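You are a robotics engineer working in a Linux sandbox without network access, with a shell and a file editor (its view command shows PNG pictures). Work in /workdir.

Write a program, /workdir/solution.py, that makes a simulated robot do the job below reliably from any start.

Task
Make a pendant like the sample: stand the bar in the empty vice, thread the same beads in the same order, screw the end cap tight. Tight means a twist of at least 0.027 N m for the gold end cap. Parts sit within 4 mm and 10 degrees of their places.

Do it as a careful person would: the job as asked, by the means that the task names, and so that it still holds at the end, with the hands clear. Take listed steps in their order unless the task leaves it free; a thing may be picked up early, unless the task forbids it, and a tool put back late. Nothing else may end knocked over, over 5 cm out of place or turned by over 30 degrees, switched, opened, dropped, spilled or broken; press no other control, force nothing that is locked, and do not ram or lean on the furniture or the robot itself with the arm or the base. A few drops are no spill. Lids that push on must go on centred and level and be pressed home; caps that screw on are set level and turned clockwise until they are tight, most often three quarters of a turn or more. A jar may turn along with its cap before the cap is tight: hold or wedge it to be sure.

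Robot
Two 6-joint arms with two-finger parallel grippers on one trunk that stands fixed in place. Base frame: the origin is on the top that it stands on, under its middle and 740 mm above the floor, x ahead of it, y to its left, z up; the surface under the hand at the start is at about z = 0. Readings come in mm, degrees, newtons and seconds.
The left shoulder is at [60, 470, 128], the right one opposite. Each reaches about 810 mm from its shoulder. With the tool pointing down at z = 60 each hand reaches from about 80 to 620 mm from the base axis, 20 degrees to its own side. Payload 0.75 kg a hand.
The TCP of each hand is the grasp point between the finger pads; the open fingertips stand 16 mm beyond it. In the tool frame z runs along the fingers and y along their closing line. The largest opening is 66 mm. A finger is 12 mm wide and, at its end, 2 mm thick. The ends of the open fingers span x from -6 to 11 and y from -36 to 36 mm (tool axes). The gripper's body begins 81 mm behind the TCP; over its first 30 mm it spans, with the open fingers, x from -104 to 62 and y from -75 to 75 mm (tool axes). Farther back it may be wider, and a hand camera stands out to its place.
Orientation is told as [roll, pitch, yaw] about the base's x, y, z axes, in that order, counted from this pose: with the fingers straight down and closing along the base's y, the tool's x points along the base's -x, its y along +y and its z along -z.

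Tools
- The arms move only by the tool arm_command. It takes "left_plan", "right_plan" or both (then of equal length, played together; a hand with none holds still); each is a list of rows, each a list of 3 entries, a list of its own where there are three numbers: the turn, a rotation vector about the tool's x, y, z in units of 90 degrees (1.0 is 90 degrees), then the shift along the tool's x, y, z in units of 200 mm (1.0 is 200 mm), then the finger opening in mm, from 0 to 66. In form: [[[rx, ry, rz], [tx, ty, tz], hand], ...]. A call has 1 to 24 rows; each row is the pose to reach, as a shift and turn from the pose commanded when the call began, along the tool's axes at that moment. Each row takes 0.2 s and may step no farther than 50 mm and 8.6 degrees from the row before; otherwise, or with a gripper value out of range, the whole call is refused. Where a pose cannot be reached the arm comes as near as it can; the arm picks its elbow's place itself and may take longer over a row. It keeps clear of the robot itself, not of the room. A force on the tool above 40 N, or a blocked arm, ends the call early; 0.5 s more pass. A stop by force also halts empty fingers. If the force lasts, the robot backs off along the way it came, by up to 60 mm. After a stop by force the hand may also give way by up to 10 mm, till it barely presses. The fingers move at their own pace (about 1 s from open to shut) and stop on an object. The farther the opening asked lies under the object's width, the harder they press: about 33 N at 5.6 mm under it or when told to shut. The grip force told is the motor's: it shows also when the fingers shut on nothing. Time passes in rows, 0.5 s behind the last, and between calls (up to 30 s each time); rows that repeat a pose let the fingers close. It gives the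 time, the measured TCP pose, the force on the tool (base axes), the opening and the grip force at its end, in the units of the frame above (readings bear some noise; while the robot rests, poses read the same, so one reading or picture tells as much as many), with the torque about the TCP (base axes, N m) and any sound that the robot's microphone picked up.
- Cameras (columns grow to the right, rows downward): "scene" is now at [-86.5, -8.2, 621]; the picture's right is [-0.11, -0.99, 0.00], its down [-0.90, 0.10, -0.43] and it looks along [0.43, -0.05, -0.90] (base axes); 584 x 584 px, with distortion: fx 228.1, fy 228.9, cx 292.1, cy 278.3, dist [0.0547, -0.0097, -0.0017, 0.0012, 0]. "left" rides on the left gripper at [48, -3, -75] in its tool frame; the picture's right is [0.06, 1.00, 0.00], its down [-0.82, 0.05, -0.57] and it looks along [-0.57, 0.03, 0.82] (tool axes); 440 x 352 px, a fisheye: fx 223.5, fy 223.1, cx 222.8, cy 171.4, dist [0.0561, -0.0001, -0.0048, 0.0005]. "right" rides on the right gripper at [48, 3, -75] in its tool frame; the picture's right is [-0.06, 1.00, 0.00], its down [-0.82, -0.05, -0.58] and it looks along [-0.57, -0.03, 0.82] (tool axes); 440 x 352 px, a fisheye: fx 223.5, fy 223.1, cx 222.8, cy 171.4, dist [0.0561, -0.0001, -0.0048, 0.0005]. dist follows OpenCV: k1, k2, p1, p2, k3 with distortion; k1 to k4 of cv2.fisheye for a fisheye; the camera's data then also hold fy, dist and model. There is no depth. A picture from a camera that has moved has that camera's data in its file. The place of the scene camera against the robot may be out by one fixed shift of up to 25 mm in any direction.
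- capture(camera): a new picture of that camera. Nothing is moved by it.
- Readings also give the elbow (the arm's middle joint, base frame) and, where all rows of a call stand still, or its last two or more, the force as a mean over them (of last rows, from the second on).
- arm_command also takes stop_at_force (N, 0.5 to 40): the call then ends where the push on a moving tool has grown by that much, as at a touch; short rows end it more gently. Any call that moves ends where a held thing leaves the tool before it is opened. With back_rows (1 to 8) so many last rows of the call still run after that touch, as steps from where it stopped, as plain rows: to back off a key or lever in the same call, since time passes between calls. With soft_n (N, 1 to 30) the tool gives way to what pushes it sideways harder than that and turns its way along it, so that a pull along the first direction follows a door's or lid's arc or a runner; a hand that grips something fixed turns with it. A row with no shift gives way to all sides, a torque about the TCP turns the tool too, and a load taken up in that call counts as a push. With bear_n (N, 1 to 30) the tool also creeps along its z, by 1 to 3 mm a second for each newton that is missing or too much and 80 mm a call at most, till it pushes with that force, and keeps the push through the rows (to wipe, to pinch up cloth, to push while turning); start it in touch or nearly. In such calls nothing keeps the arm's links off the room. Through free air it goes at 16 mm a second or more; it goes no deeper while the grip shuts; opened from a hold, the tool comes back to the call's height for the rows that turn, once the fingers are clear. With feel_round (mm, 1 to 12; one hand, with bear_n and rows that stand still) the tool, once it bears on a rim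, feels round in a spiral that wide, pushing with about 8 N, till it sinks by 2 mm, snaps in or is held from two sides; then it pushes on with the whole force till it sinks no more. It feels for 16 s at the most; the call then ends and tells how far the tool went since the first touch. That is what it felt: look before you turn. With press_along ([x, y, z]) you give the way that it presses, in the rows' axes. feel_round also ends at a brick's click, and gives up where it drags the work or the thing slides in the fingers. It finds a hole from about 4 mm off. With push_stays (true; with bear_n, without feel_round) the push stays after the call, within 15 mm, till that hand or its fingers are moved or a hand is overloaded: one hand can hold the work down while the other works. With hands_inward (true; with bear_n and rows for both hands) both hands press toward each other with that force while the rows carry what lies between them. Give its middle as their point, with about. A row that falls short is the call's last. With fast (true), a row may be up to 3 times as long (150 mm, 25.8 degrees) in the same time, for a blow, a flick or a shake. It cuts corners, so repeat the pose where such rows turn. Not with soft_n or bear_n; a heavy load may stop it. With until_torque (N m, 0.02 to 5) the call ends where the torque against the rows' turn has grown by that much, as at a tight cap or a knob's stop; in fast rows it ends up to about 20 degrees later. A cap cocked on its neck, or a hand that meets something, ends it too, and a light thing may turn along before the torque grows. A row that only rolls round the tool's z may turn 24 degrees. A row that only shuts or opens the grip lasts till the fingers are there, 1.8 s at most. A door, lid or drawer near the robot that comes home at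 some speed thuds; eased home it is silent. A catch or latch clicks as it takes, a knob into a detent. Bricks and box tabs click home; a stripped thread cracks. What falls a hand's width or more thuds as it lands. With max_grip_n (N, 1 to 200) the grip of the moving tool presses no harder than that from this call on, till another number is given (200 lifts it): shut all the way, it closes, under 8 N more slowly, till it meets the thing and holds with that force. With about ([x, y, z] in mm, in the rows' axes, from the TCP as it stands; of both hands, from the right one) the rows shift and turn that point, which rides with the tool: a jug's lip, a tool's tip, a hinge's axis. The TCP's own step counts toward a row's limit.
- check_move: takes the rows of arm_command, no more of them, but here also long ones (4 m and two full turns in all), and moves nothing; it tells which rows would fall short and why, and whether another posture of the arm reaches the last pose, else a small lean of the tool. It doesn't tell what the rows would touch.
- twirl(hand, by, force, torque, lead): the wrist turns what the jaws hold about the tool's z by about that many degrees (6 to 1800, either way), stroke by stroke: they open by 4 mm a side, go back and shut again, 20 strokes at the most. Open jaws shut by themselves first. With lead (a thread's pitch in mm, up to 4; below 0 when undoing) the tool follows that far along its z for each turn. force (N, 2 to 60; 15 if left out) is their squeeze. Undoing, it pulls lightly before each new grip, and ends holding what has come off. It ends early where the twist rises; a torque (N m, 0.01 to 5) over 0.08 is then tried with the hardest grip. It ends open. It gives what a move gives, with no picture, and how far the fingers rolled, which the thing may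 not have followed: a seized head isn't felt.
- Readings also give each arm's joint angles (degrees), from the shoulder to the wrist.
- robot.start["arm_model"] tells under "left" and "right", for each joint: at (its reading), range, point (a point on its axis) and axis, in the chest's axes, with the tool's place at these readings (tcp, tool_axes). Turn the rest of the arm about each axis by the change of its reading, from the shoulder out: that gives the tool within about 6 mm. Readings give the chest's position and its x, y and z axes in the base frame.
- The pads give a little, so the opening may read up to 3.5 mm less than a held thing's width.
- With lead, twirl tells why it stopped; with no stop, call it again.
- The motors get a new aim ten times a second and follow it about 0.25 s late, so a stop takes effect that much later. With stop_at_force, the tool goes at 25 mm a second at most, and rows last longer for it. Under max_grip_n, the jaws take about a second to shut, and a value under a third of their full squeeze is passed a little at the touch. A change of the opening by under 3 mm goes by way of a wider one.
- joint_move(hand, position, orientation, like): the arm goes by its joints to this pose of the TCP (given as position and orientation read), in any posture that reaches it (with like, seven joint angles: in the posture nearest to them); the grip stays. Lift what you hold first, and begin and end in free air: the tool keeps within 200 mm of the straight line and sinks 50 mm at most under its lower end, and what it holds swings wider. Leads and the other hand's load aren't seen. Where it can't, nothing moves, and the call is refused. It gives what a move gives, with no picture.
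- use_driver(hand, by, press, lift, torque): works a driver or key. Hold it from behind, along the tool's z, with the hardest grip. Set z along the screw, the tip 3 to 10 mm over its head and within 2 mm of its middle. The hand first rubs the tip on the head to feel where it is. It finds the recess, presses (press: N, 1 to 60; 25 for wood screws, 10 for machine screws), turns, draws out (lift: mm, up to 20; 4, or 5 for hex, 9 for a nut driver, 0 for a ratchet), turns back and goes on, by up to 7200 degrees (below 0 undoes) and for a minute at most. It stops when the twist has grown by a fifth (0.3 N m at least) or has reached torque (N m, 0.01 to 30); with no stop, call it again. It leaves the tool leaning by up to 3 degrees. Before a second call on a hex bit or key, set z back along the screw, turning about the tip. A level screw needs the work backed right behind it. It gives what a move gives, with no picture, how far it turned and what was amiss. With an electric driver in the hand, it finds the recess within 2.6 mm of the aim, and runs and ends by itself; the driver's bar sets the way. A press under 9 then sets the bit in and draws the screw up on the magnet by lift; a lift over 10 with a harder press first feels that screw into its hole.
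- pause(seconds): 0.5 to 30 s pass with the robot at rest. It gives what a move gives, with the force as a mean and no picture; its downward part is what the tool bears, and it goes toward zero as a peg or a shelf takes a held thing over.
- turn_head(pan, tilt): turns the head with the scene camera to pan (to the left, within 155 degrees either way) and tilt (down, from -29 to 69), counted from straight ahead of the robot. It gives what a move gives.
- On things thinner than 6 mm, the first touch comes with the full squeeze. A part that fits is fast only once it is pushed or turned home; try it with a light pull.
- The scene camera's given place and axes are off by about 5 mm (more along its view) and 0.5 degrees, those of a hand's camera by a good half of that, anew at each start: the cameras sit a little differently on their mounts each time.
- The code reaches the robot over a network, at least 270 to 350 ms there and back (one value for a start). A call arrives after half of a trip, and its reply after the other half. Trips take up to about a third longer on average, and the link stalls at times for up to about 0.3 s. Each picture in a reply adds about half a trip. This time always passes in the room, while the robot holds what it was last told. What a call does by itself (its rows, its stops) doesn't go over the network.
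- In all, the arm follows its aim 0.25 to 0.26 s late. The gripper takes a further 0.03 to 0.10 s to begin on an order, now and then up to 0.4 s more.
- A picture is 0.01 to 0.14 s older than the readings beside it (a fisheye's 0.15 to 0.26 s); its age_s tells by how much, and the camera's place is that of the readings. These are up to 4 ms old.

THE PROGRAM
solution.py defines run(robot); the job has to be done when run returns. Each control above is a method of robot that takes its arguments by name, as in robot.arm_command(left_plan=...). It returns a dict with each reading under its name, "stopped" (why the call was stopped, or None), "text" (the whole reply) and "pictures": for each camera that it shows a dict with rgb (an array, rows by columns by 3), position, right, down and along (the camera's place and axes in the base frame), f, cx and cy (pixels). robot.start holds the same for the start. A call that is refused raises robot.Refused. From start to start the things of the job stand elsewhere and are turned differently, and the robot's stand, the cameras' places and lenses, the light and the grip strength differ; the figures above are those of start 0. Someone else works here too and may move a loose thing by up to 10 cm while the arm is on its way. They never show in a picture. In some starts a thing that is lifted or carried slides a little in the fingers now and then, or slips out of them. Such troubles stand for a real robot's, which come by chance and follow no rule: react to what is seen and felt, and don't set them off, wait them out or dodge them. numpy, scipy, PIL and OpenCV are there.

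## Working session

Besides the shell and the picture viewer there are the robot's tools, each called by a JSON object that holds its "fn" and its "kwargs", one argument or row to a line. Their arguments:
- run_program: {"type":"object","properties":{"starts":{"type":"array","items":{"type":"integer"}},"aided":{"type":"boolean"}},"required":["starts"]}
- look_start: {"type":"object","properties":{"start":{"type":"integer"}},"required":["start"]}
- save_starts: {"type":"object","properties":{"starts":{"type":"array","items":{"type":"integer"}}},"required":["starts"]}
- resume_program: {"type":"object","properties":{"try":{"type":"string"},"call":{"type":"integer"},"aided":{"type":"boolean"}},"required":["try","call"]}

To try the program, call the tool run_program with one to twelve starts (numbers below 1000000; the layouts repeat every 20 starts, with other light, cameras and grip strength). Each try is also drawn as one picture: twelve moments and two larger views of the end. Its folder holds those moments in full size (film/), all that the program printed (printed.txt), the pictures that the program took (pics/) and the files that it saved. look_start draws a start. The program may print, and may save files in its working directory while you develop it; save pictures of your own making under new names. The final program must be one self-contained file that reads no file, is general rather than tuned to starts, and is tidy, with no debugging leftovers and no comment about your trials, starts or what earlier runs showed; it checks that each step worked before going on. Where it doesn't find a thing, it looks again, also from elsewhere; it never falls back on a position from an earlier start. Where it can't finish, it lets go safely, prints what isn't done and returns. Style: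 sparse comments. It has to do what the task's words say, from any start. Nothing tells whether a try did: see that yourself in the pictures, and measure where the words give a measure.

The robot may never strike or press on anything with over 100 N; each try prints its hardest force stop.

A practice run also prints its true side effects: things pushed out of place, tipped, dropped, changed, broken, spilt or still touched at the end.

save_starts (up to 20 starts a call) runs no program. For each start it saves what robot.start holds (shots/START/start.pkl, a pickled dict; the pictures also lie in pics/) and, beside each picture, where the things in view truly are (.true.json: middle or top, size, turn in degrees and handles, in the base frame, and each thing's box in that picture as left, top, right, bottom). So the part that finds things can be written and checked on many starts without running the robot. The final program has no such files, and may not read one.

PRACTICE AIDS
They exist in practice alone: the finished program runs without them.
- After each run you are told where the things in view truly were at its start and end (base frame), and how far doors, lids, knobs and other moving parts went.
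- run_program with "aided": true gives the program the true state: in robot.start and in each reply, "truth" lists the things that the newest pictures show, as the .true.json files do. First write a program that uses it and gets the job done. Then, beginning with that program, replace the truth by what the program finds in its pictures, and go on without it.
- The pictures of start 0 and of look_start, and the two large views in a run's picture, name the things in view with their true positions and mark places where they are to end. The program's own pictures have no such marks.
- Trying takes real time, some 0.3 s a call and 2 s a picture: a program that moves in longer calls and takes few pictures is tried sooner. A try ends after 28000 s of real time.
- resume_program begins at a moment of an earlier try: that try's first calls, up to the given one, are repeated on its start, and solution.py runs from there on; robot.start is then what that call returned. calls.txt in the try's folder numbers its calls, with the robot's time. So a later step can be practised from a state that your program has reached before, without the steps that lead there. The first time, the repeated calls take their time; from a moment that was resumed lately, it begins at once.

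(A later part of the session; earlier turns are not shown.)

```bash
cd /workdir && ls && wc -l src/*.py && cat src/a_core.py src/b_arm.py
```

```text
dev
pics
runs
shots
solution.py
src
start0
tmp
  198 src/a_core.py
  249 src/b_arm.py
  203 src/c_see.py
  291 src/d_survey.py
  201 src/e_vice.py
   95 src/f_plan.py
  663 src/g_job.py
 1900 total
"""Make a bead pendant like the sample: bar into the vice, beads onto the bar, cap screwed tight.

Lengths are in mm and angles in degrees, in the robot's base frame unless said otherwise.
"""
import cv2
import numpy as np
from scipy import ndimage
from scipy.optimize import least_squares
from scipy.spatial.transform import Rotation

UP = np.array([0.0, 0.0, 1.0])
TOOL_DOWN = np.diag([-1.0, 1.0, -1.0])


class Trouble(Exception):
    """A step that did not work and cannot be made good."""


class Mishap(Trouble):
    """Something went wrong that a new attempt may make good."""


# ---------------------------------------------------------------- geometry

def rot_y(deg):
    c, s = np.cos(np.radians(deg)), np.sin(np.radians(deg))
    return np.array([[c, 0, s], [0, 1, 0], [-s, 0, c]])


def rot_z(deg):
    c, s = np.cos(np.radians(deg)), np.sin(np.radians(deg))
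    return np.array([[c, -s, 0], [s, c, 0], [0, 0, 1]])


def from_rotvec(deg):
    return cv2.Rodrigues(np.radians(np.asarray(deg, float)))[0]


def to_rotvec(R):
    return Rotation.from_matrix(R).as_rotvec(degrees=True)


def wrap(deg, period=360.0):
    return (deg + period / 2) % period - period / 2


def norm(v):
    return np.linalg.norm(v, axis=-1)


def unit(v):
    return v / np.maximum(norm(v), 1e-9)[..., None]


def heading(v):
    return np.degrees(np.arctan2(v[1], v[0]))


def flat_dir(deg):
    return rot_z(deg)[:, 0]


def at_height(p, z):
    return np.array([p[0], p[1], z], float)


def tool_axes(yaw, lean=0.0):
    """Fingers down, the camera looking towards `yaw`; with `lean` the tips swing that way too."""
    return rot_z(yaw) @ rot_y(-lean) @ TOOL_DOWN


def yaw_of(R):
    return heading(R[:, 1]) - 90


# ---------------------------------------------------------------- pictures

class View:
    """A picture together with the place and axes of its camera."""

    def __init__(self, picture):
        self.rgb = np.asarray(picture["rgb"])
        self.focal = np.array([picture["f"], picture.get("fy", picture["f"])], float)
        self.middle = np.array([picture["cx"], picture["cy"]], float)
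        self.dist = np.array(picture.get("dist", np.zeros(5)), float)
        self.fisheye = picture.get("model") == "fisheye"
        self.pos = np.array(picture["position"], float)
        u, _, vt = np.linalg.svd(np.array([picture["right"], picture["down"], picture["along"]]).T)
        self.R = u @ vt

    def pixel(self, local):
        k = self.dist
        if self.fisheye:
            r = np.maximum(np.hypot(local[..., 0], local[..., 1]), 1e-9)
            t = np.arctan2(r, local[..., 2])
            s = t * t
            xy = local[..., :2] * (t * (1 + s * (k[0] + s * (k[1] + s * (k[2] + s * k[3])))) / r)[..., None]
        else:
            x, y = np.moveaxis(local[..., :2] / np.maximum(local[..., 2:], 1e-3), -1, 0)
            s = np.minimum(x * x + y * y, 4.0)
            g = 1 + s * (k[0] + s * (k[1] + s * k[4]))
            xy = np.stack([x * g + 2 * k[2] * x * y + k[3] * (s + 2 * x * x),
                           y * g + 2 * k[3] * x * y + k[2] * (s + 2 * y * y)], -1)
        return xy * self.focal + self.middle

    def project(self, points):
        return self.pixel((np.asarray(points, float) - self.pos) @ self.R)

    def ray(self, uv):
        uv = np.asarray(uv, float)
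        guess = (uv - self.middle) / self.focal
        for _ in range(12):
            if self.fisheye:
                t = np.maximum(norm(guess), 1e-9)[..., None]
                local = np.concatenate([guess * np.sin(t) / t, np.cos(t)], -1)
            else:
                local = unit(np.concatenate([guess, np.ones_like(guess[..., :1])], -1))
            guess = guess + 0.85 * (uv - self.pixel(local)) / self.focal
        return local @ self.R.T

    def hit(self, uv, z):
        d = self.ray(uv)
        return self.pos + d * ((z - self.pos[2]) / np.minimum(d[..., 2], -1e-3))[..., None]

    def px_per_mm(self, point):
        return self.focal[0] / norm(np.asarray(point) - self.pos)

    def inside(self, uv, margin=0):
        h, w = self.rgb.shape[:2]
        return ((uv[..., 0] >= margin) & (uv[..., 0] <= w - 1 - margin)
                & (uv[..., 1] >= margin) & (uv[..., 1] <= h - 1 - margin))


def sample(image, uv):
    """Bilinear values of a float32 image at any array of pixels."""
    flat = np.asarray(uv, np.float32).reshape(-1, 2)
    pad = np.zeros((-len(flat) % 1024, 2), np.float32)
    grid = np.concatenate([flat, pad]).reshape(-1, 1024, 2)
    out = cv2.remap(image, grid, None, cv2.INTER_LINEAR, borderMode=cv2.BORDER_REPLICATE)
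    return out.reshape(-1, *image.shape[2:])[:len(flat)].reshape(uv.shape[:-1] + image.shape[2:])


def find_edges(image, uv, normal, reach, sign=0):
    """Offsets along the normals to the strongest steps in the image, and their strengths.

    With a sign, only steps that rise (1) or fall (-1) along the normal count.
    """
    t = np.arange(-reach - 1.5, reach + 1.51, 0.25)
    values = sample(image, uv[:, None] + t[None, :, None] * normal[:, None])
    step = values[:, 4:] - values[:, :-4]
    if step.ndim == 3:
        step = norm(step)
    else:
        sign = np.reshape(sign, (-1, 1))
        step = np.where(sign, np.maximum(step * sign, 0), np.abs(step))
    t = t[2:-2]
    best = (step * (np.abs(t) <= reach) * (1 - 0.3 * np.abs(t) / reach)).argmax(1)
    peak = step[np.arange(len(uv)), best]
    weight = np.maximum(step - 0.6 * peak[:, None], 0) * (np.abs(t[None] - t[best][:, None]) < 1.8)
    return (weight * t).sum(1) / (weight.sum(1) + 1e-9), peak


def fit_outline(image, outline, x0, reaches, spread, sign=0, faint=0.0):
    """Fit parameters so that outline(x) -> (pixels, normals, valid) lies on edges of the image.

    Returns the parameters and the share of the valid points that met an edge.
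    """
    x0 = np.array(x0, float)
    x, share = x0.copy(), 0.0
    for reach in reaches:
        uv, normal, valid = outline(x)
        offset, strength = find_edges(image, uv, normal, reach, sign)
        use = valid & (strength > faint)
        if use.sum() < len(x) + 3:
            return x, 0.0
        target = uv + normal * offset[:, None]

        def misfit(y):
            return np.r_[((outline(y)[0] - target) * normal).sum(1)[use], (y - x0) / spread * 0.3]

        fit = least_squares(misfit, x, loss="cauchy", f_scale=max(0.35, reach / 8), max_nfev=12)
        x = fit.x
        share = (np.abs(fit.fun[:use.sum()]) < 0.6).sum() / valid.sum()
    return x, share


def outline_of(view, points, tangents, shift=0.0):
    """Pixels and unit normals (to the left of the tangents, seen from the camera) of 3D edge points."""
    uv = view.project(points + shift)
    d = unit(view.project(points + shift + 0.01 * unit(tangents)) - uv)
    return uv, np.stack([d[..., 1], -d[..., 0]], -1)


def along_edges(edges, count):
    """Points and tangents spread over straight edges, leaving out their ends."""
    t = np.linspace(0.12, 0.88, count)[:, None]
    points = np.concatenate([a + t * (b - a) for a, b in edges])
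    return points, np.repeat([b - a for a, b in edges], count, axis=0)


# ---------------------------------------------------------------- arms

TIP_Z = 16.0
TIPS = np.array([0.0, 0.0, TIP_Z])
LEAST_BEND = 18.0
OPEN = 66.0
ROLL_LIMIT = 165.0
# Edges of a finger's end in the tool frame, y counted from the pad.
FINGER_EDGES = np.array([[[12.3, 11.3, -3.3], [8.6, 1.9, 15.9]],
                         [[8.6, -0.1, 15.9], [-1.1, -0.1, 15.9]],
                         [[-1.1, -0.1, 15.9], [-11.8, 3.0, -13.3]]])
FRICTION = np.array([0.24, 0.55, 0.5, 0.1, 0.12, 0.3])
SAG = np.array([0.0, 1.15, 0.6, 0.2, 0.0, 0.0])


class Arm:
    """One arm: its kinematics, the errors of its readings, its moves and its camera.

    Poses handed in and out are true ones; the robot's own numbers are called read or aimed.
    """

    def __init__(self, robot, side):
        self.robot, self.side = robot, side
        model = robot.start["arm_model"][side]
        joint = np.array(model["point"], float)
        self.shoulder = joint[1] + robot.start["chest position"]
        self.upper, self.fore = norm(joint[3] - joint[1]), norm(joint[5] - joint[3])
        self.hand = norm(np.array(model["tcp"]) - joint[5])
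        self.offsets = np.zeros(6)
        self.flex = np.zeros(6)
        self.white = np.ones(3)
        self.opening = OPEN
        self.read(robot.start)
        self.aim = self.forward(self.q)
        self.lag = np.zeros(6)
        first = View(robot.start["pictures"][side])
        p, R = self.forward(self.q)
        self.told_mount = self.cam_pos, self.cam_R = R.T @ (first.pos - p), R.T @ first.R

    # kinematics

    def forward(self, q):
        plane = rot_z(q[0])
        fore = plane @ rot_y(q[1] + q[2])
        R = fore @ rot_z(q[3]) @ rot_y(q[4]) @ rot_z(q[5])
        wrist = self.shoulder + self.upper * (plane @ rot_y(q[1]))[:, 2] + self.fore * fore[:, 2]
        return wrist + self.hand * R[:, 2], R

    def inverse(self, p, R):
        d = p - self.hand * R[:, 2] - self.shoulder
        a, b, c = self.upper, self.fore, norm(d)
        bend = np.arccos(np.clip((c * c - a * a - b * b) / (2 * a * b), -1, 1))
        lift = np.arctan2(np.hypot(d[0], d[1]), d[2]) - np.arctan2(b * np.sin(bend), a + b * np.cos(bend))
        arm = [heading(d), np.degrees(lift), np.degrees(bend)]
        W = (rot_z(arm[0]) @ rot_y(arm[1] + arm[2])).T @ R
        wrist = [np.arctan2(W[1, 2], W[0, 2]), np.arccos(np.clip(W[2, 2], -1, 1)), np.arctan2(W[2, 1], -W[2, 0])]
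        return np.r_[arm, np.degrees(wrist)]

    def loads(self, q):
        """How much the hand's weight bears on each joint, near 1 at most."""
        p, R = self.forward(q)
        plane = rot_z(q[0])
        mass = p - 120 * R[:, 2] - 20 * R[:, 0]
        wrist = p - self.hand * R[:, 2]
        elbow = self.shoulder + self.upper * (plane @ rot_y(q[1]))[:, 2]
        fore = plane @ rot_y(q[1] + q[2])
        joints = [(self.shoulder, plane[:, 1], 600), (elbow, plane[:, 1], 300),
                  (wrist, fore[:, 2], 100), (wrist, (fore @ rot_z(q[3]))[:, 1], 100)]
        return np.array([0] + [(axis[1] * (mass - at)[0] - axis[0] * (mass - at)[1]) / arm
                               for at, axis, arm in joints] + [0])

    def true_pose(self, q):
        return self.forward(q + self.offsets + self.flex * self.loads(q))

    def joints_for(self, p, R):
        q = self.inverse(p, R) - self.offsets
        return q - self.flex * self.loads(q)

    def can_reach(self, p, R, bend=LEAST_BEND):
        q = self.joints_for(p, R)
        return bool(bend < q[2] < 158 and -80 < q[1] < 78 and abs(q[3]) < 100 and 12 < q[4] < 121
                    and abs(q[5]) < ROLL_LIMIT)

    def within_reach(self, p, R):
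        """The pose itself or, where it lies too far out, the same fingertips with the hand leaning."""
        tips = p + R @ TIPS
        axis = unit(np.cross(tips - self.shoulder, UP))
        for lean in np.arange(0, 45, 0.5):
            turned = from_rotvec(axis * lean) @ R
            if self.joints_for(tips - turned @ TIPS, turned)[2] > LEAST_BEND:
                break
        return tips - turned @ TIPS, turned

    # readings

    def read(self, reply):
        self.reply = reply
        R = Rotation.from_euler("xyz", reply[self.side + "_orientation"], degrees=True).as_matrix() @ TOOL_DOWN
        self.q = self.inverse(np.array(reply[self.side + "_position"], float), R)
        self.width = reply[self.side + "_width"]

    @property
    def pose(self):
        return self.true_pose(self.q)

    def point(self, local):
        p, R = self.pose
        return p + R @ local

    def look(self):
        return self.view_of(self.robot.capture(camera=self.side)["pictures"][self.side])

    def view_of(self, picture):
        view = View(picture)
        R = view.R @ self.told_mount[1].T
        self.q = self.inverse(view.pos - R @ self.told_mount[0], R)
        view.arm, view.q, view.width = self, self.q.copy(), self.width
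        return self.place_view(view)

    def place_view(self, view):
        view.tool = p, R = self.true_pose(view.q)
        view.pos, view.R = p + R @ self.cam_pos, R @ self.cam_R
        return view

    def find_own_fingers(self, views):
        """Correct the camera's place on the hand by where the open fingertips show."""
        found = []
        for view in views:
            p, R = view.tool
            edges = []
            for side in (-1, 1):
                ends = (FINGER_EDGES + [0, view.width / 2, 0]) * [1, side, 1]
                edges += list(ends if side < 0 else ends[:, ::-1])
            points, tangents = along_edges(edges, 10)

            def outline(x):
                uv, normal = outline_of(view, p + (points - x) @ R.T, tangents @ R.T)
                return uv, normal, np.ones(len(uv), bool)

            grey = cv2.GaussianBlur(view.rgb.astype(np.float32).mean(2), (0, 0), 0.6)
            shift, share = fit_outline(grey, outline, np.zeros(3), (24, 14, 8, 4, 3, 3), 8.0, sign=1)
            if share > 0.8:
                found.append(shift)
        if found:
            self.cam_pos = self.cam_pos + np.median(found, axis=0)
        return len(found)

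    # moves

    def send(self, aims, opening=None, **options):
        """Play joint aims as rows."""
        self.opening = self.opening if opening is None else float(opening)
        poses = [self.forward(q) for q in aims]
        for i in range(0, len(poses), 24):
            p0, R0 = self.aim
            rows = [[(to_rotvec(R0.T @ R) / 90).tolist(), (R0.T @ (p - p0) / 200).tolist(), self.opening]
                    for p, R in poses[i:i + 24]]
            reply = self.robot.arm_command(**{self.side + "_plan": rows}, **options)
            self.read(reply)
            self.aim = poses[i:i + 24][-1]
            if reply["stopped"] or "out of reach" in reply["text"]:
                self.regain_aim()
                if reply["stopped"]:
                    raise Mishap(reply["stopped"])
                break

    def regain_aim(self):
        """Rows are relative; a joint move is the only order that names an absolute pose."""
        p, R = self.forward(self.q - self.sag(self.q))
        angles = Rotation.from_matrix(R @ TOOL_DOWN).as_euler("xyz", degrees=True)
        self.read(self.robot.joint_move(hand=self.side, position=p.tolist(), orientation=angles.tolist(),
                                        like=self.reply[self.side + "_joint angles"]))
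        self.aim, self.lag = (p, R), np.zeros(6)

    def sag(self, q):
        return SAG * self.loads(q)

    def line(self, p, R, step, start=None):
        """True poses along a straight line; the roll takes the way that its joint allows."""
        p0, R0 = self.pose if start is None else start
        q0, q1 = self.inverse(p0, R0), self.inverse(p, R)
        turn = wrap(q1[0] - q0[0]) - (q1[5] - q0[5])
        rest = to_rotvec(R0.T @ rot_z(-turn) @ R)
        if norm(rest) > 60:
            spin = to_rotvec(R @ R0.T)[2]
            turn += wrap(spin - turn)
            rest = to_rotvec(R0.T @ rot_z(-turn) @ R)
        n = int(max(1, np.ceil(norm(p - p0) / step), np.ceil((abs(turn) + norm(rest)) / 6.5)))
        return [(p0 + t * (p - p0), rot_z(t * turn) @ R0 @ from_rotvec(t * rest)) for t in np.arange(1, n + 1) / n]

    def follow(self, poses, opening=None, hold=1, **options):
        """Go through true poses, aiming each joint ahead by its friction and sag."""
        aims, last = [], self.q
        for pose in poses:
            q = self.joints_for(*self.within_reach(*pose))
            self.lag = np.clip(self.lag + 4 * (q - last), -FRICTION, FRICTION)
            aims.append(q + self.lag - self.sag(q))
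            last = q
        self.send(aims + aims[-1:] * hold, opening, **options)

    def move(self, p, R=None, opening=None, step=25.0, **options):
        self.follow(self.line(np.asarray(p, float), self.pose[1] if R is None else R, step), opening, **options)

    def swung(self, local, z):
        """The joint readings at which the shoulder alone has brought the tool's point `local` to height z."""
        q, shoulder = self.q.copy(), np.eye(6)[1]
        for _ in range(3):
            here, there = (p[2] + R[2] @ local for p, R in map(self.true_pose, (q, q + shoulder)))
            q += shoulder * (z - here) / (there - here)
        return q

    def resting_aim(self):
        """The present aim without the lead that would let the big joints creep."""
        aim = self.inverse(*self.aim) - self.lag * [1, 1, 1, 0, 0, 0]
        self.lag[:3] = 0
        return aim

    def steer(self, point, local, tolerance=0.5):
        """Aim the tool's point `local` at `point` with the wrist, which has the least friction.

        A difference in height is left to the shoulder.
        """
        for _ in range(6):
            q = self.swung(local, point[2])
            here, *nudged = [(p + R @ local)[:2] for p, R in map(self.true_pose, q + np.eye(6)[[0, 3, 4]] * [[0], [1], [1]])]
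            if norm(point[:2] - here) < tolerance:
                break
            aim = self.resting_aim()
            aim[3:5] += 0.7 * np.linalg.solve((nudged - here).T, point[:2] - here)
            self.send([aim])

    def swing(self, local, z):
        """Raise or lower the tool's point `local` by the shoulder alone, the other joints held by their friction."""
        aim, q = self.resting_aim(), self.swung(local, z)
        self.lag[1] = np.sign(q[1] - self.q[1]) * FRICTION[1]
        turn = np.eye(6)[1] * ((q + self.lag - self.sag(q))[1] - aim[1])
        steps = int(np.ceil(abs(turn[1]) / 0.3))
        self.send([aim + turn * min(1, k / steps) for k in range(1, steps + 2)])

    def grip(self, opening, **options):
        self.send([self.resting_aim()] * 2, opening, **options)

    def roll(self, by):
        """Turn the last joint alone. Returns the torque read against a clockwise turn."""
        aim, steps = self.resting_aim(), int(np.ceil(abs(by) / 20 + 1e-6))
        self.send([aim + np.eye(6)[5] * by * k / steps for k in range(1, steps + 1)])
        return -self.forward(self.q)[1][:, 2] @ self.reply[self.side + "_wrist_torque"]
```

```bash
cd /workdir && cat src/c_see.py src/d_survey.py
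```

```text
# ---------------------------------------------------------------- seeing

BOARD_SIZE = np.array([380.0, 160.0])
BOARD_Z = 12.0
BOARD_RIM = 2.8
AREA = np.array([[-60.0, -480.0], [600.0, 480.0]])
# Radius and height of each kind of small part.
DRUM, SPACER, CAP = (7.0, 11.0), (5.5, 8.0), (6.0, 13.0)
# Hue and least saturation of each colour; what is paler is silver.
HUES = {"orange": (19, 0.33), "gold": (42, 0.32), "green": (117, 0.15), "teal": (182, 0.17), "blue": (232, 0.2),
        "purple": (265, 0.17), "pink": (335, 0.1)}
# Hue and saturation on a bead's side, where light from the table falls.
SIDE_HUES = {"orange": (21, 0.78), "gold": (40, 0.78), "green": (102, 0.4), "teal": (164, 0.42), "blue": (242, 0.35),
             "purple": (297, 0.33), "pink": (357, 0.27), "silver": (45, 0.05)}
FINGER_SOLIDS = [[(8.6, 0, 16), (8.6, 2, 16), (-1.1, 0, 16), (-1.1, 2, 16), (18.4, 27, -35), (18.4, 5, -35),
                  (-20, 27, -35), (-20, 5, -35)],
                 [(18.4, 27, -35), (18.4, 5, -35), (-20, 27, -35), (-20, 5, -35), (32, 28, -58), (32, 5, -58),
                  (-31, 28, -62), (-31, 6, -62)]]


def shape_of(kind):
    return {"silver": SPACER, "gold": CAP}.get(kind, DRUM)


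def to_lab(rgb):
    return cv2.cvtColor(np.ascontiguousarray(rgb, np.float32) / 255, cv2.COLOR_RGB2LAB)


def free_pixels(view):
    """The part of a picture that neither the fingers nor the lens's rim cover."""
    if not hasattr(view, "free"):
        h, w = view.rgb.shape[:2]
        view.free = np.ones((h, w), np.uint8)
        if view.fisheye:
            p, R = view.tool
            t = np.linspace(0, 1, 7)[:, None, None, None]
            for side in (-1, 1):
                for solid in FINGER_SOLIDS:
                    corners = (np.array(solid, float) + [0, view.width / 2, 0]) * [1, side, 1]
                    dense = (corners[:, None] * t + corners[None] * (1 - t)).reshape(-1, 3)
                    hull = cv2.convexHull(view.project(p + dense @ R.T).round().astype(np.int32))
                    cv2.fillConvexPoly(view.free, hull, 0)
            v, u = np.indices((h, w))
            view.free[(np.hypot(u - view.middle[0], v - view.middle[1]) > 245) | (v > h - 40)] = 0
        view.free = view.free.astype(np.float32)
    return view.free


class Plan:
    """A picture redrawn from straight above, on a level plane."""

    def __init__(self, view, z, low=AREA[0], high=AREA[1], cell=1.0):
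        self.low, self.cell, self.z = np.array(low, float), cell, z
        x, y = np.meshgrid(np.arange(low[0], high[0], cell), np.arange(low[1], high[1], cell), indexing="ij")
        self.points = np.stack([x, y, np.full_like(x, z)], -1).astype(np.float32)
        uv = view.project(self.points).astype(np.float32)
        self.rgb = cv2.remap(view.rgb, uv, None, cv2.INTER_LINEAR, borderMode=cv2.BORDER_REPLICATE)
        ray = unit(self.points - view.pos.astype(np.float32))
        self.slant = np.degrees(np.arccos(np.clip(-ray[..., 2], -1, 1)))
        self.valid = (cv2.remap(free_pixels(view), uv, None, cv2.INTER_LINEAR) > 0.99) & (ray @ view.R[:, 2] > 0.2)

    def place(self, row, col):
        return np.r_[self.low + self.cell * np.array([row, col]), self.z]


def peaks(score, least, spacing):
    top = ndimage.maximum_filter(score, spacing)
    rows, cols = np.nonzero((score == top) & (score > least))
    order = np.argsort(-score[rows, cols])
    return list(zip(rows[order], cols[order]))


def colour_name(rgb):
    hue, saturation, _ = cv2.cvtColor(np.float32(rgb / (np.max(rgb) + 1e-6))[None, None], cv2.COLOR_RGB2HSV)[0, 0]
    name = min(HUES, key=lambda n: abs(wrap(HUES[n][0] - hue)))
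    return name if saturation > HUES[name][1] else "silver"


def side_colours(rgb):
    """For each of some colours, the number of the nearest entry in SIDE_HUES."""
    hue, saturation, _ = cv2.cvtColor(np.float32(rgb / 255)[None], cv2.COLOR_RGB2HSV)[0].T
    known = np.array([s * np.exp(1j * np.radians(h)) for h, s in SIDE_HUES.values()])
    return np.abs((saturation * np.exp(1j * np.radians(hue)))[:, None] - known).argmin(1)


def small_things(view, around=None, span=150.0):
    """Bead-sized spots that differ from all that lies around them: (pixel, colour, contrast)."""
    middle = view.pos[:2] if around is None else np.asarray(around)[:2]
    span = 1.2 * view.pos[2] if around is None else span
    low, high = np.maximum(middle - span, AREA[0]), np.minimum(middle + span, AREA[1])
    if (high - low).min() < 40:
        return []
    plan = Plan(view, BOARD_Z, low, high)
    lab = to_lab(plan.rgb)
    light = lab[..., 0]
    detail = np.sqrt(cv2.GaussianBlur((light - cv2.GaussianBlur(light, (0, 0), 2.5)) ** 2, (0, 0), 2.5))
    feature = np.dstack([cv2.GaussianBlur(lab, (0, 0), 2.5) * np.float32([0.7, 1, 1]), 4 * detail])
    h, w = light.shape
    padded = cv2.copyMakeBorder(feature, 20, 20, 20, 20, cv2.BORDER_REPLICATE)
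    score = np.full((h, w), np.inf, np.float32)
    for angle in np.radians(np.arange(0, 360, 15)):
        i, j = 20 + int(round(15 * np.cos(angle))), 20 + int(round(15 * np.sin(angle)))
        score = np.minimum(score, ((padded[i:i + h, j:j + w] - feature) ** 2).sum(2))
    clear = cv2.erode(plan.valid.astype(np.uint8), np.ones((19, 19), np.uint8)) > 0
    score = cv2.GaussianBlur(np.sqrt(score), (0, 0), 2) * (clear & (plan.slant < 52))
    found = []
    for row, col in peaks(score, 6.0, 17):
        if not clear[max(row - 1, 0):row + 2, max(col - 1, 0):col + 2].all():
            continue
        patch = plan.rgb[max(row - 4, 0):row + 5, max(col - 4, 0):col + 5].reshape(-1, 3)
        found.append((view.project(plan.place(row, col)), np.median(patch, axis=0), float(score[row, col])))
    return found


def part_outline(view, foot, kind, axis=UP):
    """Silhouette of a bead or cap standing on `foot`: pixels and outward normals."""
    radius, height = shape_of(kind)
    rings = {"silver": [(0, 1), (1, 1)], "gold": [(0, 0.97), (0.6, 1), (0.8, 0.87), (0.93, 0.55), (1, 0.1)]}.get(
        kind, [(0, 0.84), (0.2, 0.95), (0.5, 1), (0.8, 0.95), (1, 0.84)])
    a = unit(np.cross(axis, [0.6, 0.7, 0.4]))
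    t = np.radians(np.arange(0, 360, 10))[:, None]
    circle = a * np.cos(t) + np.cross(axis, a) * np.sin(t)
    uv = view.project(np.concatenate([foot + axis * h * height + circle * r * radius for h, r in rings]))
    t = np.radians(np.arange(0, 360, 9))
    normal = np.c_[np.cos(t), np.sin(t)]
    support = uv @ normal.T
    weight = np.exp((support - support.max(0)) * 12)
    return (weight.T @ uv) / weight.sum(0)[:, None], normal


def centre_part(view, guess, kind):
    """Pixel of a standing part's middle, from its silhouette, and how well the silhouette fits."""
    height = shape_of(kind)[1]
    uv, normal = part_outline(view, guess - UP * height / 2, kind)
    middle = view.project(guess)
    image = cv2.GaussianBlur(to_lab(view.rgb), (0, 0), 0.6) * np.float32([0.6, 1, 1])
    reach = 2.0 + 2.0 * view.px_per_mm(guess)

    def outline(x):
        moved = middle + (uv - middle) * (1 + x[2] / 100) + x[:2]
        return moved, normal, view.inside(moved, 2) & (sample(free_pixels(view), moved + 2 * normal) > 0.5)

    x, share = fit_outline(image, outline, [0, 0, 0], (reach, 0.6 * reach, 2.0), np.array([8, 8, 1.5]), faint=1.5)
    return middle + x[:2], share * outline(x)[2].mean()


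def slopes(view, uv):
    """Products of the picture's gradients (xx, xy, yy) at some pixels; zero on the fingers."""
    if not hasattr(view, "slopes"):
        lab = cv2.GaussianBlur(to_lab(view.rgb), (0, 0), 0.5)
        gx, gy = cv2.Scharr(lab, -1, 1, 0) / 64, cv2.Scharr(lab, -1, 0, 1) / 64
        hidden = cv2.erode(free_pixels(view), np.ones((3, 3)), borderValue=0)[..., None]
        view.slopes = np.dstack([(gx * gx).sum(2), (gx * gy).sum(2), (gy * gy).sum(2)]) * hidden
    return np.moveaxis(sample(view.slopes, uv), -1, 0)


def edge_score(view, uv, normal):
    """How clearly the picture has an edge across each normal, whatever its sign."""
    xx, xy, yy = slopes(view, uv)
    across = np.maximum(xx * normal[..., 0] ** 2 + 2 * xy * normal[..., 0] * normal[..., 1] + yy * normal[..., 1] ** 2, 0)
    return np.log((1 + across) / (1 + 2 * np.maximum(xx + yy - across, 0) + 0.02 * across))


def rim_score(view, uv, outward):
    """How much busier the picture is on an outline than just outside it; this suits glittering metal."""
    on, outside = (np.sqrt(slopes(view, at)[::2].sum(0)) for at in (uv, uv + 2.2 * outward))
    return np.log((1 + on) / (1 + outside))


def grid(reach, step, heights=(0.0,)):
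    x, y = (np.arange(-round(r / step), round(r / step) + 1) * step for r in np.broadcast_to(reach, 2))
    return np.stack(np.meshgrid(x, y, heights, indexing="ij"), -1).reshape(-1, 3)


def climb(score, start, reach, step, heights=(0.0,)):
    """The point near `start` at which score(points) is highest, and that score."""
    for points in (grid(reach, step, heights), grid(step, step / 4)):
        scores = score(start + points)
        start = start + points[scores.argmax()]
    return start, float(scores.max())


def top_colour(views, part):
    """The name of the colour that most of a part's visible face has."""
    radius, height = shape_of(part.kind)
    colours = []
    for view in views:
        uv, _ = part_outline(view, part.middle - part.axis * height / 2, part.kind, part.axis)
        uv = uv.mean(0) + (uv - uv.mean(0)) * np.array([0.3, 0.5, 0.7])[:, None, None]
        seen = sample(free_pixels(view), uv) > 0.9
        colours += list(sample(view.rgb.astype(np.float32), uv)[seen] / view.arm.white)
    return colour_name(np.median(colours, axis=0)) if colours else None


def part_score(view, kind, middles, axis=UP):
    """How well the silhouette of a part fits at each of some places close together."""
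    middle = middles.mean(0)
    uv, normal = part_outline(view, middle - axis * shape_of(kind)[1] / 2, kind, axis)
    scale = norm(middle - view.pos) / norm(middles - view.pos)
    moved = view.project(middles)[:, None] + (uv - view.project(middle)) * scale[:, None, None]
    return edge_score(view, moved, normal).mean(1)


# ---------------------------------------------------------------- survey

# For the right hand: place, yaw and lean. The left hand takes their mirror images.
SURVEY = [((360, -80, 210), 150, -20), ((300, -110, 185), 75, 0), ((240, -130, 210), 120, -20),
          ((200, -120, 210), 0, -20), ((240, -160, 210), -60, -20), ((120, -290, 210), 0, -20),
          ((210, -250, 185), 60, 0)]
PARK = ((260, -400, 270), 20, 0)
OFFSET_SPREAD = np.array([1.0, 1.5, 1.5, 2.5, 2.5, 2.5])
FLEX_SPREAD = np.array([0.01, 0.7, 0.7, 0.7, 0.7, 0.01])


def mirrored(arm, place, yaw, lean):
    sign = -1 if arm.side == "left" else 1
    return np.array(place, float) * [1, sign, 1], tool_axes(sign * yaw, lean)


def calibrate(arms, landmarks, noise, board=None):
    """Fit the joints' errors so that all views agree on the landmarks and on the board's edges.

    A landmark is (point, spread of its height, [(view, pixel), ...]). Returns the fitted points.
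    """
    rims = board.sights if board else []
    views = list({id(seen[0]): seen[0] for seen in rims + sum((seen for _, _, seen in landmarks), [])}.values())
    sights = [[(k, uv) for k, (_, _, seen) in enumerate(landmarks) for v, uv in seen if v is view] for view in views]
    sights = [(view, [k for k, _ in s], np.array([uv for _, uv in s])) for view, s in zip(views, sights) if s]
    start = np.array([point for point, _, _ in landmarks], float)
    spread = np.array([s for _, s, _ in landmarks])
    n = 15 * len(arms)
    placed = np.r_[board.middle[:2], board.yaw] if board else np.zeros(3)

    def apply(x):
        for arm, y in zip(arms, x[:n].reshape(-1, 15)):
            arm.offsets, arm.flex = y[:6] * OFFSET_SPREAD, y[6:12] * FLEX_SPREAD
            arm.cam_R = arm.told_mount[1] @ from_rotvec(0.3 * y[12:])
        for view in views:
            view.arm.place_view(view)
        if board:
            board.middle, board.yaw = at_height(placed + x[n:n + 3], BOARD_Z), placed[2] + x[n + 2]
        return start + x[n + 4:].reshape(-1, 3)

    def misfit(x):
        points = apply(x)
        pixels = np.concatenate([view.project(points[k]) - uv for view, k, uv in sights]) / noise
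        pixels /= (1 + (pixels ** 2).sum(1, keepdims=True) / 6) ** 0.45
        edges = np.concatenate([[]] + [((view.project(board.place(local)) - uv) * normal).sum(1) + x[n + 3]
                                       for view, local, uv, normal in rims]) / (2 * noise)
        edges /= (1 + edges ** 2 / 2) ** 0.45
        return np.r_[pixels.ravel(), edges, x[:n], x[n + 6::3] / spread, x[n:] / 100]

    x = np.concatenate([np.r_[a.offsets / OFFSET_SPREAD, a.flex / FLEX_SPREAD,
                              to_rotvec(a.told_mount[1].T @ a.cam_R) / 0.3] for a in arms] + [np.zeros(4 + start.size)])
    return apply(least_squares(misfit, x, max_nfev=15, ftol=1e-3).x)


def coloured_landmarks(views):
    """For each colour, the spots of all views that lie near one another."""
    landmarks = []
    for kind in HUES:
        spots = [(view, view.hit(uv, BOARD_Z), score) for view in views for uv, rgb, score in view.spots
                 if colour_name(rgb / view.arm.white) == kind and score > 13]
        groups = []
        for _, seed, _ in spots:
            near = {}
            for view, point, _ in sorted(spots, key=lambda s: -norm(s[1] - seed)):
                if norm(point - seed) < 45:
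                    near[id(view)] = view, point
            groups.append(list(near.values()))
        best = max(groups, key=len, default=[])
        if len(best) >= 3:
            landmarks.append((np.median([p for _, p in best], axis=0), 6.0, [(v, v.project(p)) for v, p in best]))
    return landmarks


def mosaic(views, z=BOARD_Z, cell=2.0):
    """Median over the views, from above, of log brightness, yellowness and redness against the table's."""
    layers = []
    for view in views:
        plan = Plan(view, z, cell=cell)
        r, g, b = np.moveaxis(np.log(plan.rgb.astype(np.float32) + 8), -1, 0)
        layer = np.dstack([(r + g + b) / 3, r - b, r - g])
        valid = plan.valid & (plan.slant < 55)
        wood = valid & (layer[..., 1] >= np.percentile(layer[valid, 1], 50))
        layer -= np.median(layer[wood], axis=0)
        layer[~valid] = np.inf
        layers.append(layer)
    layers = np.sort(layers, axis=0)
    count = np.isfinite(layers).sum(0)
    picks = [np.take_along_axis(layers, np.maximum(k, 0)[None], 0)[0] for k in ((count - 1) // 2, count // 2)]
    plan.seen = count[..., 0]
    return np.where(count > 0, (picks[0] + picks[1]) / 2, 0).astype(np.float32), plan


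def shape_kernel(plan, yaw, inside, outside, reach):
    """Mean over inside(x, y) less the mean over outside(x, y), for a shape turned by yaw."""
    t = np.arange(-int(reach / plan.cell), int(reach / plan.cell) + 1) * plan.cell
    x, y = np.moveaxis(np.stack(np.meshgrid(t, t, indexing="ij"), -1) @ rot_z(yaw)[:2, :2], -1, 0)
    a, b = inside(x, y), outside(x, y)
    return (a / a.sum() - b / b.sum()).astype(np.float32)


def best_match(image, plan, inside, outside, reach, yaws=(0,), allowed=1.0):
    best = (-np.inf,)
    for yaw in yaws:
        score = cv2.filter2D(image, -1, shape_kernel(plan, yaw, inside, outside, reach)) * allowed
        row, col = np.unravel_index(score.argmax(), score.shape)
        if score[row, col] > best[0]:
            best = float(score[row, col]), plan.place(row, col), float(yaw)
    return best


def box(length, width, least=-np.inf, most=0.0):
    return lambda x, y: (lambda d: (d > least) & (d <= most))(np.maximum(abs(x) - length / 2, abs(y) - width / 2))


def ring(inner, outer):
    return lambda x, y: (np.hypot(x, y) >= inner) & (np.hypot(x, y) <= outer)


def clear_of_robot(points, margin=0.0):
    x, y = points[..., 0], points[..., 1]
    return (np.hypot(x, y) > 55 + margin) & (np.hypot(x - 60, abs(y) - 470) > 85 + margin) & (np.hypot(x, y) < 600)


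def find_board(picture, plan):
    pale = np.clip(-picture[..., 1], 0, 0.5) * (picture[..., 0] > -0.5) * clear_of_robot(plan.points)
    shapes = box(*BOARD_SIZE, -24), box(*BOARD_SIZE, 0, 16), 235
    yaw = best_match(pale, plan, *shapes, np.arange(0, 180, 5))[2]
    return best_match(pale, plan, *shapes, yaw + np.arange(-3, 3.1, 0.5))


def find_sample(picture, plan):
    """The dark red foot of the sample's vice."""
    red = np.clip(picture[..., 2], 0, 0.3) * (picture[..., 0] < -0.3)
    return best_match(red, plan, ring(20, 29), ring(34, 42), 44, allowed=clear_of_robot(plan.points, 25))[1]


def find_vice(picture, plan, sample_place):
    """The dark grey foot of the other vice."""
    dark = np.clip(-picture[..., 0] - 0.35, 0, 0.6)
    allowed = clear_of_robot(plan.points, 25) & (norm((plan.points - sample_place)[..., :2]) > 45)
    return best_match(dark, plan, ring(21, 29), ring(33, 39), 40, allowed=allowed)[1]


def find_holder(picture, plan, board, avoid):
    allowed = (board.beyond(plan.points) < -18) & np.all([norm(plan.points - p) > 40 for p in avoid], axis=0)
    wooden = np.clip(picture[..., 1] + 0.35, 0, 0.5)
    return best_match(wooden, plan, box(32, 20), box(32, 20, 5, 11), 32, np.arange(0, 180, 15), allowed)


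class Board:
    def __init__(self, middle, yaw):
        self.middle, self.yaw, self.sights = middle, yaw, []

    def place(self, local):
        return self.middle + local @ rot_z(self.yaw).T

    def beyond(self, points):
        """How far points lie outside the board's edge; negative on the board."""
        return (np.abs((points - self.middle) @ rot_z(self.yaw))[..., :2] - BOARD_SIZE / 2).max(-1)

    def outward(self, point):
        """The way off the board that is shortest from the point."""
        local = ((point - self.middle) @ rot_z(self.yaw))[:2]
        over = np.abs(local) - BOARD_SIZE / 2
        return unit(rot_z(self.yaw)[:, :2] @ (np.sign(local) * np.maximum(over, 1e-3 * (over == over.max()))))

    def level(self, point):
        return BOARD_Z * float(self.beyond(point) < 0)

    def sight(self, views, reach):
        corners = np.array([[1, 1, 0], [-1, 1, 0], [-1, -1, 0], [1, -1, 0]]) * np.r_[BOARD_SIZE / 2 - BOARD_RIM, 0]
        local, tangents = along_edges(list(zip(corners, np.roll(corners, -1, axis=0))), 9)
        self.sights = []
        for view in views:
            uv, normal = outline_of(view, self.place(local), tangents @ rot_z(self.yaw).T)
            blue = cv2.GaussianBlur(view.rgb[..., 2].astype(np.float32), (0, 0), 0.6)
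            offset, strength = find_edges(-to_lab(view.rgb)[..., 2] + 0.1 * blue, uv, normal, reach, sign=1)
            use = (strength > 3) & view.inside(uv, 6) & (norm(self.place(local) - view.pos) < 1.8 * view.pos[2])
            use &= np.all([sample(free_pixels(view), uv + k * normal) > 0.9 for k in (-6, 6)], axis=0)
            if use.any():
                self.sights.append((view, local[use], (uv + normal * offset[:, None])[use], normal[use]))

    def white(self, views):
        """The colour cast of a camera, from the board's top."""
        x, y = np.meshgrid(np.linspace(-170, 170, 18), np.linspace(-65, 65, 8))
        points = self.place(np.c_[x.ravel(), y.ravel(), np.zeros(x.size)])
        colours = []
        for view in views:
            uv = view.project(points)
            seen = view.inside(uv, 4) & (sample(free_pixels(view), uv) > 0.9)
            colours += list(sample(view.rgb.astype(np.float32), uv)[seen])
        colours = np.array([c for c in colours if 60 < c.min() and c.max() < 250] + [np.ones(3)])
        return np.median(colours / colours.mean(1, keepdims=True), axis=0)


class Part:
    """A bead or the cap. Its axis is UP while it stands."""

    def __init__(self, kind, middle, strength=0.0, seen=()):
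        self.kind, self.middle, self.strength, self.seen = kind, middle, strength, seen
        self.axis = UP


class Site:
    """All that is known of the table."""

    def __init__(self, arms):
        self.arms = arms
        self.views = []
        self.bar_in_vice = False

    def look_round(self, poses):
        for arm, other in (self.arms, self.arms[::-1]):
            other.move(*mirrored(other, *PARK), step=40)
            for pose in poses:
                arm.move(*mirrored(arm, *pose), step=40, hold=2)
                self.views.append(arm.look())

    def survey(self):
        for arm in self.arms:
            arm.find_own_fingers([view for view in self.views if view.arm is arm][::2])
        for view in self.views:
            view.spots = small_things(view.arm.place_view(view))
        landmarks = coloured_landmarks(self.views)
        if len(landmarks) < 3:
            raise Trouble("too few beads are in sight")
        for noise in (6.0, 1.0):
            points = calibrate(self.arms, landmarks, noise)
            landmarks = [(at_height(p, BOARD_Z), spread, seen) for p, (_, spread, seen) in zip(points, landmarks)]
        self.board = Board(*find_board(*mosaic(self.views))[1:])
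        for arm in self.arms:
            arm.white = self.board.white([view for view in self.views if view.arm is arm])
        for reach in (5.0, 2.5):
            self.find_things()
            self.board.sight(self.views, reach)
            landmarks = []
            for part in self.parts:
                fits = [(view, *centre_part(view, view.hit(uv, part.middle[2]), part.kind)) for view, uv in part.seen]
                seen = [(view, uv) for view, uv, share in fits if share > 0.6]
                if part.strength > 70 and len(seen) > 1:
                    landmarks.append((part.middle, 0.5, seen))
            calibrate(self.arms, landmarks, 0.4, self.board)
        self.find_things()
        self.parts = [part for part in self.parts if part.strength > 40]
        self.vice = place_vice(self.views, self.board, self.vice[:3])[0]
        self.holder = fit_edges(nearest_views(self.views, self.holder[:3], 5), holder_edges, self.holder,
                                np.array([5, 5, 0.1, 15]), (6, 3, 1.5), blueness)[0]
        cap = at_height(self.sample, BOARD_Z + VICE_TOP - SEAT + BAR)
        views = nearest_views(self.views, cap, 5)
        cap = climb(lambda middles: np.mean([part_score(view, "gold", middles) for view in views], 0), cap, 10, 0.7)[0]
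        self.sample = at_height(cap, BOARD_Z + VICE_TOP)

    def find_things(self):
        picture, plan = mosaic(self.views)
        self.sample = find_sample(picture, plan)
        vice = find_vice(picture, plan, self.sample)
        _, holder, yaw = find_holder(picture, plan, self.board, [vice, self.sample])
        self.vice, self.holder = np.r_[vice, 0, 0, 0], np.r_[holder[:2], HOLDER_TOP, yaw]
        self.parts = self.gather_spots(self.views)

    def may_hold_part(self, point):
        local = np.abs((point - self.holder[:3]) @ rot_z(self.holder[3]))
        return (norm(point[:2] - self.vice[:2]) > 33 and norm((point - self.sample)[:2]) > 35
                and (local[0] > 22 or local[1] > 16) and clear_of_robot(point, 3))

    def gather_spots(self, views, least=2):
        """Small parts on which the views agree, the surest first."""
        spots = []
        for view in views:
            for uv, rgb, score in view.spots:
                for level in (0.0, BOARD_Z):
                    point = view.hit(uv, level + 5.5)
                    if self.board.beyond(point) * (1 if level else -1) < 4 and self.may_hold_part(point):
                        spots.append((point, view, uv, rgb / view.arm.white / (rgb.mean() + 1), score))
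        parts = []
        while spots:
            points = np.array([s[0] for s in spots])
            apart = norm(points[:, None, :2] - points[:, :2]) + abs(points[:, None, 2] - points[:, 2])
            votes = np.maximum(1 - (apart / 6) ** 4, 0) @ np.clip([s[4] - 5 for s in spots], 0, 20) * 1.25
            group = [s for s, d in zip(spots, apart[votes.argmax()]) if d < 5]
            if len(group) < least:
                break
            weights = [view.px_per_mm(point) ** 4 for point, view, *_ in group]
            kind = colour_name(np.average([s[3] for s in group], axis=0, weights=weights))
            middle = np.median([s[0] for s in group], axis=0)
            middle[2] += shape_of(kind)[1] / 2 - 5.5
            parts.append(Part(kind, middle, float(votes.max()), [(s[1], s[2]) for s in group]))
            spots = [s for s in spots if norm((s[0] - middle)[:2]) > 11 and not any(s[2] is g[2] for g in group)]
        return parts
```

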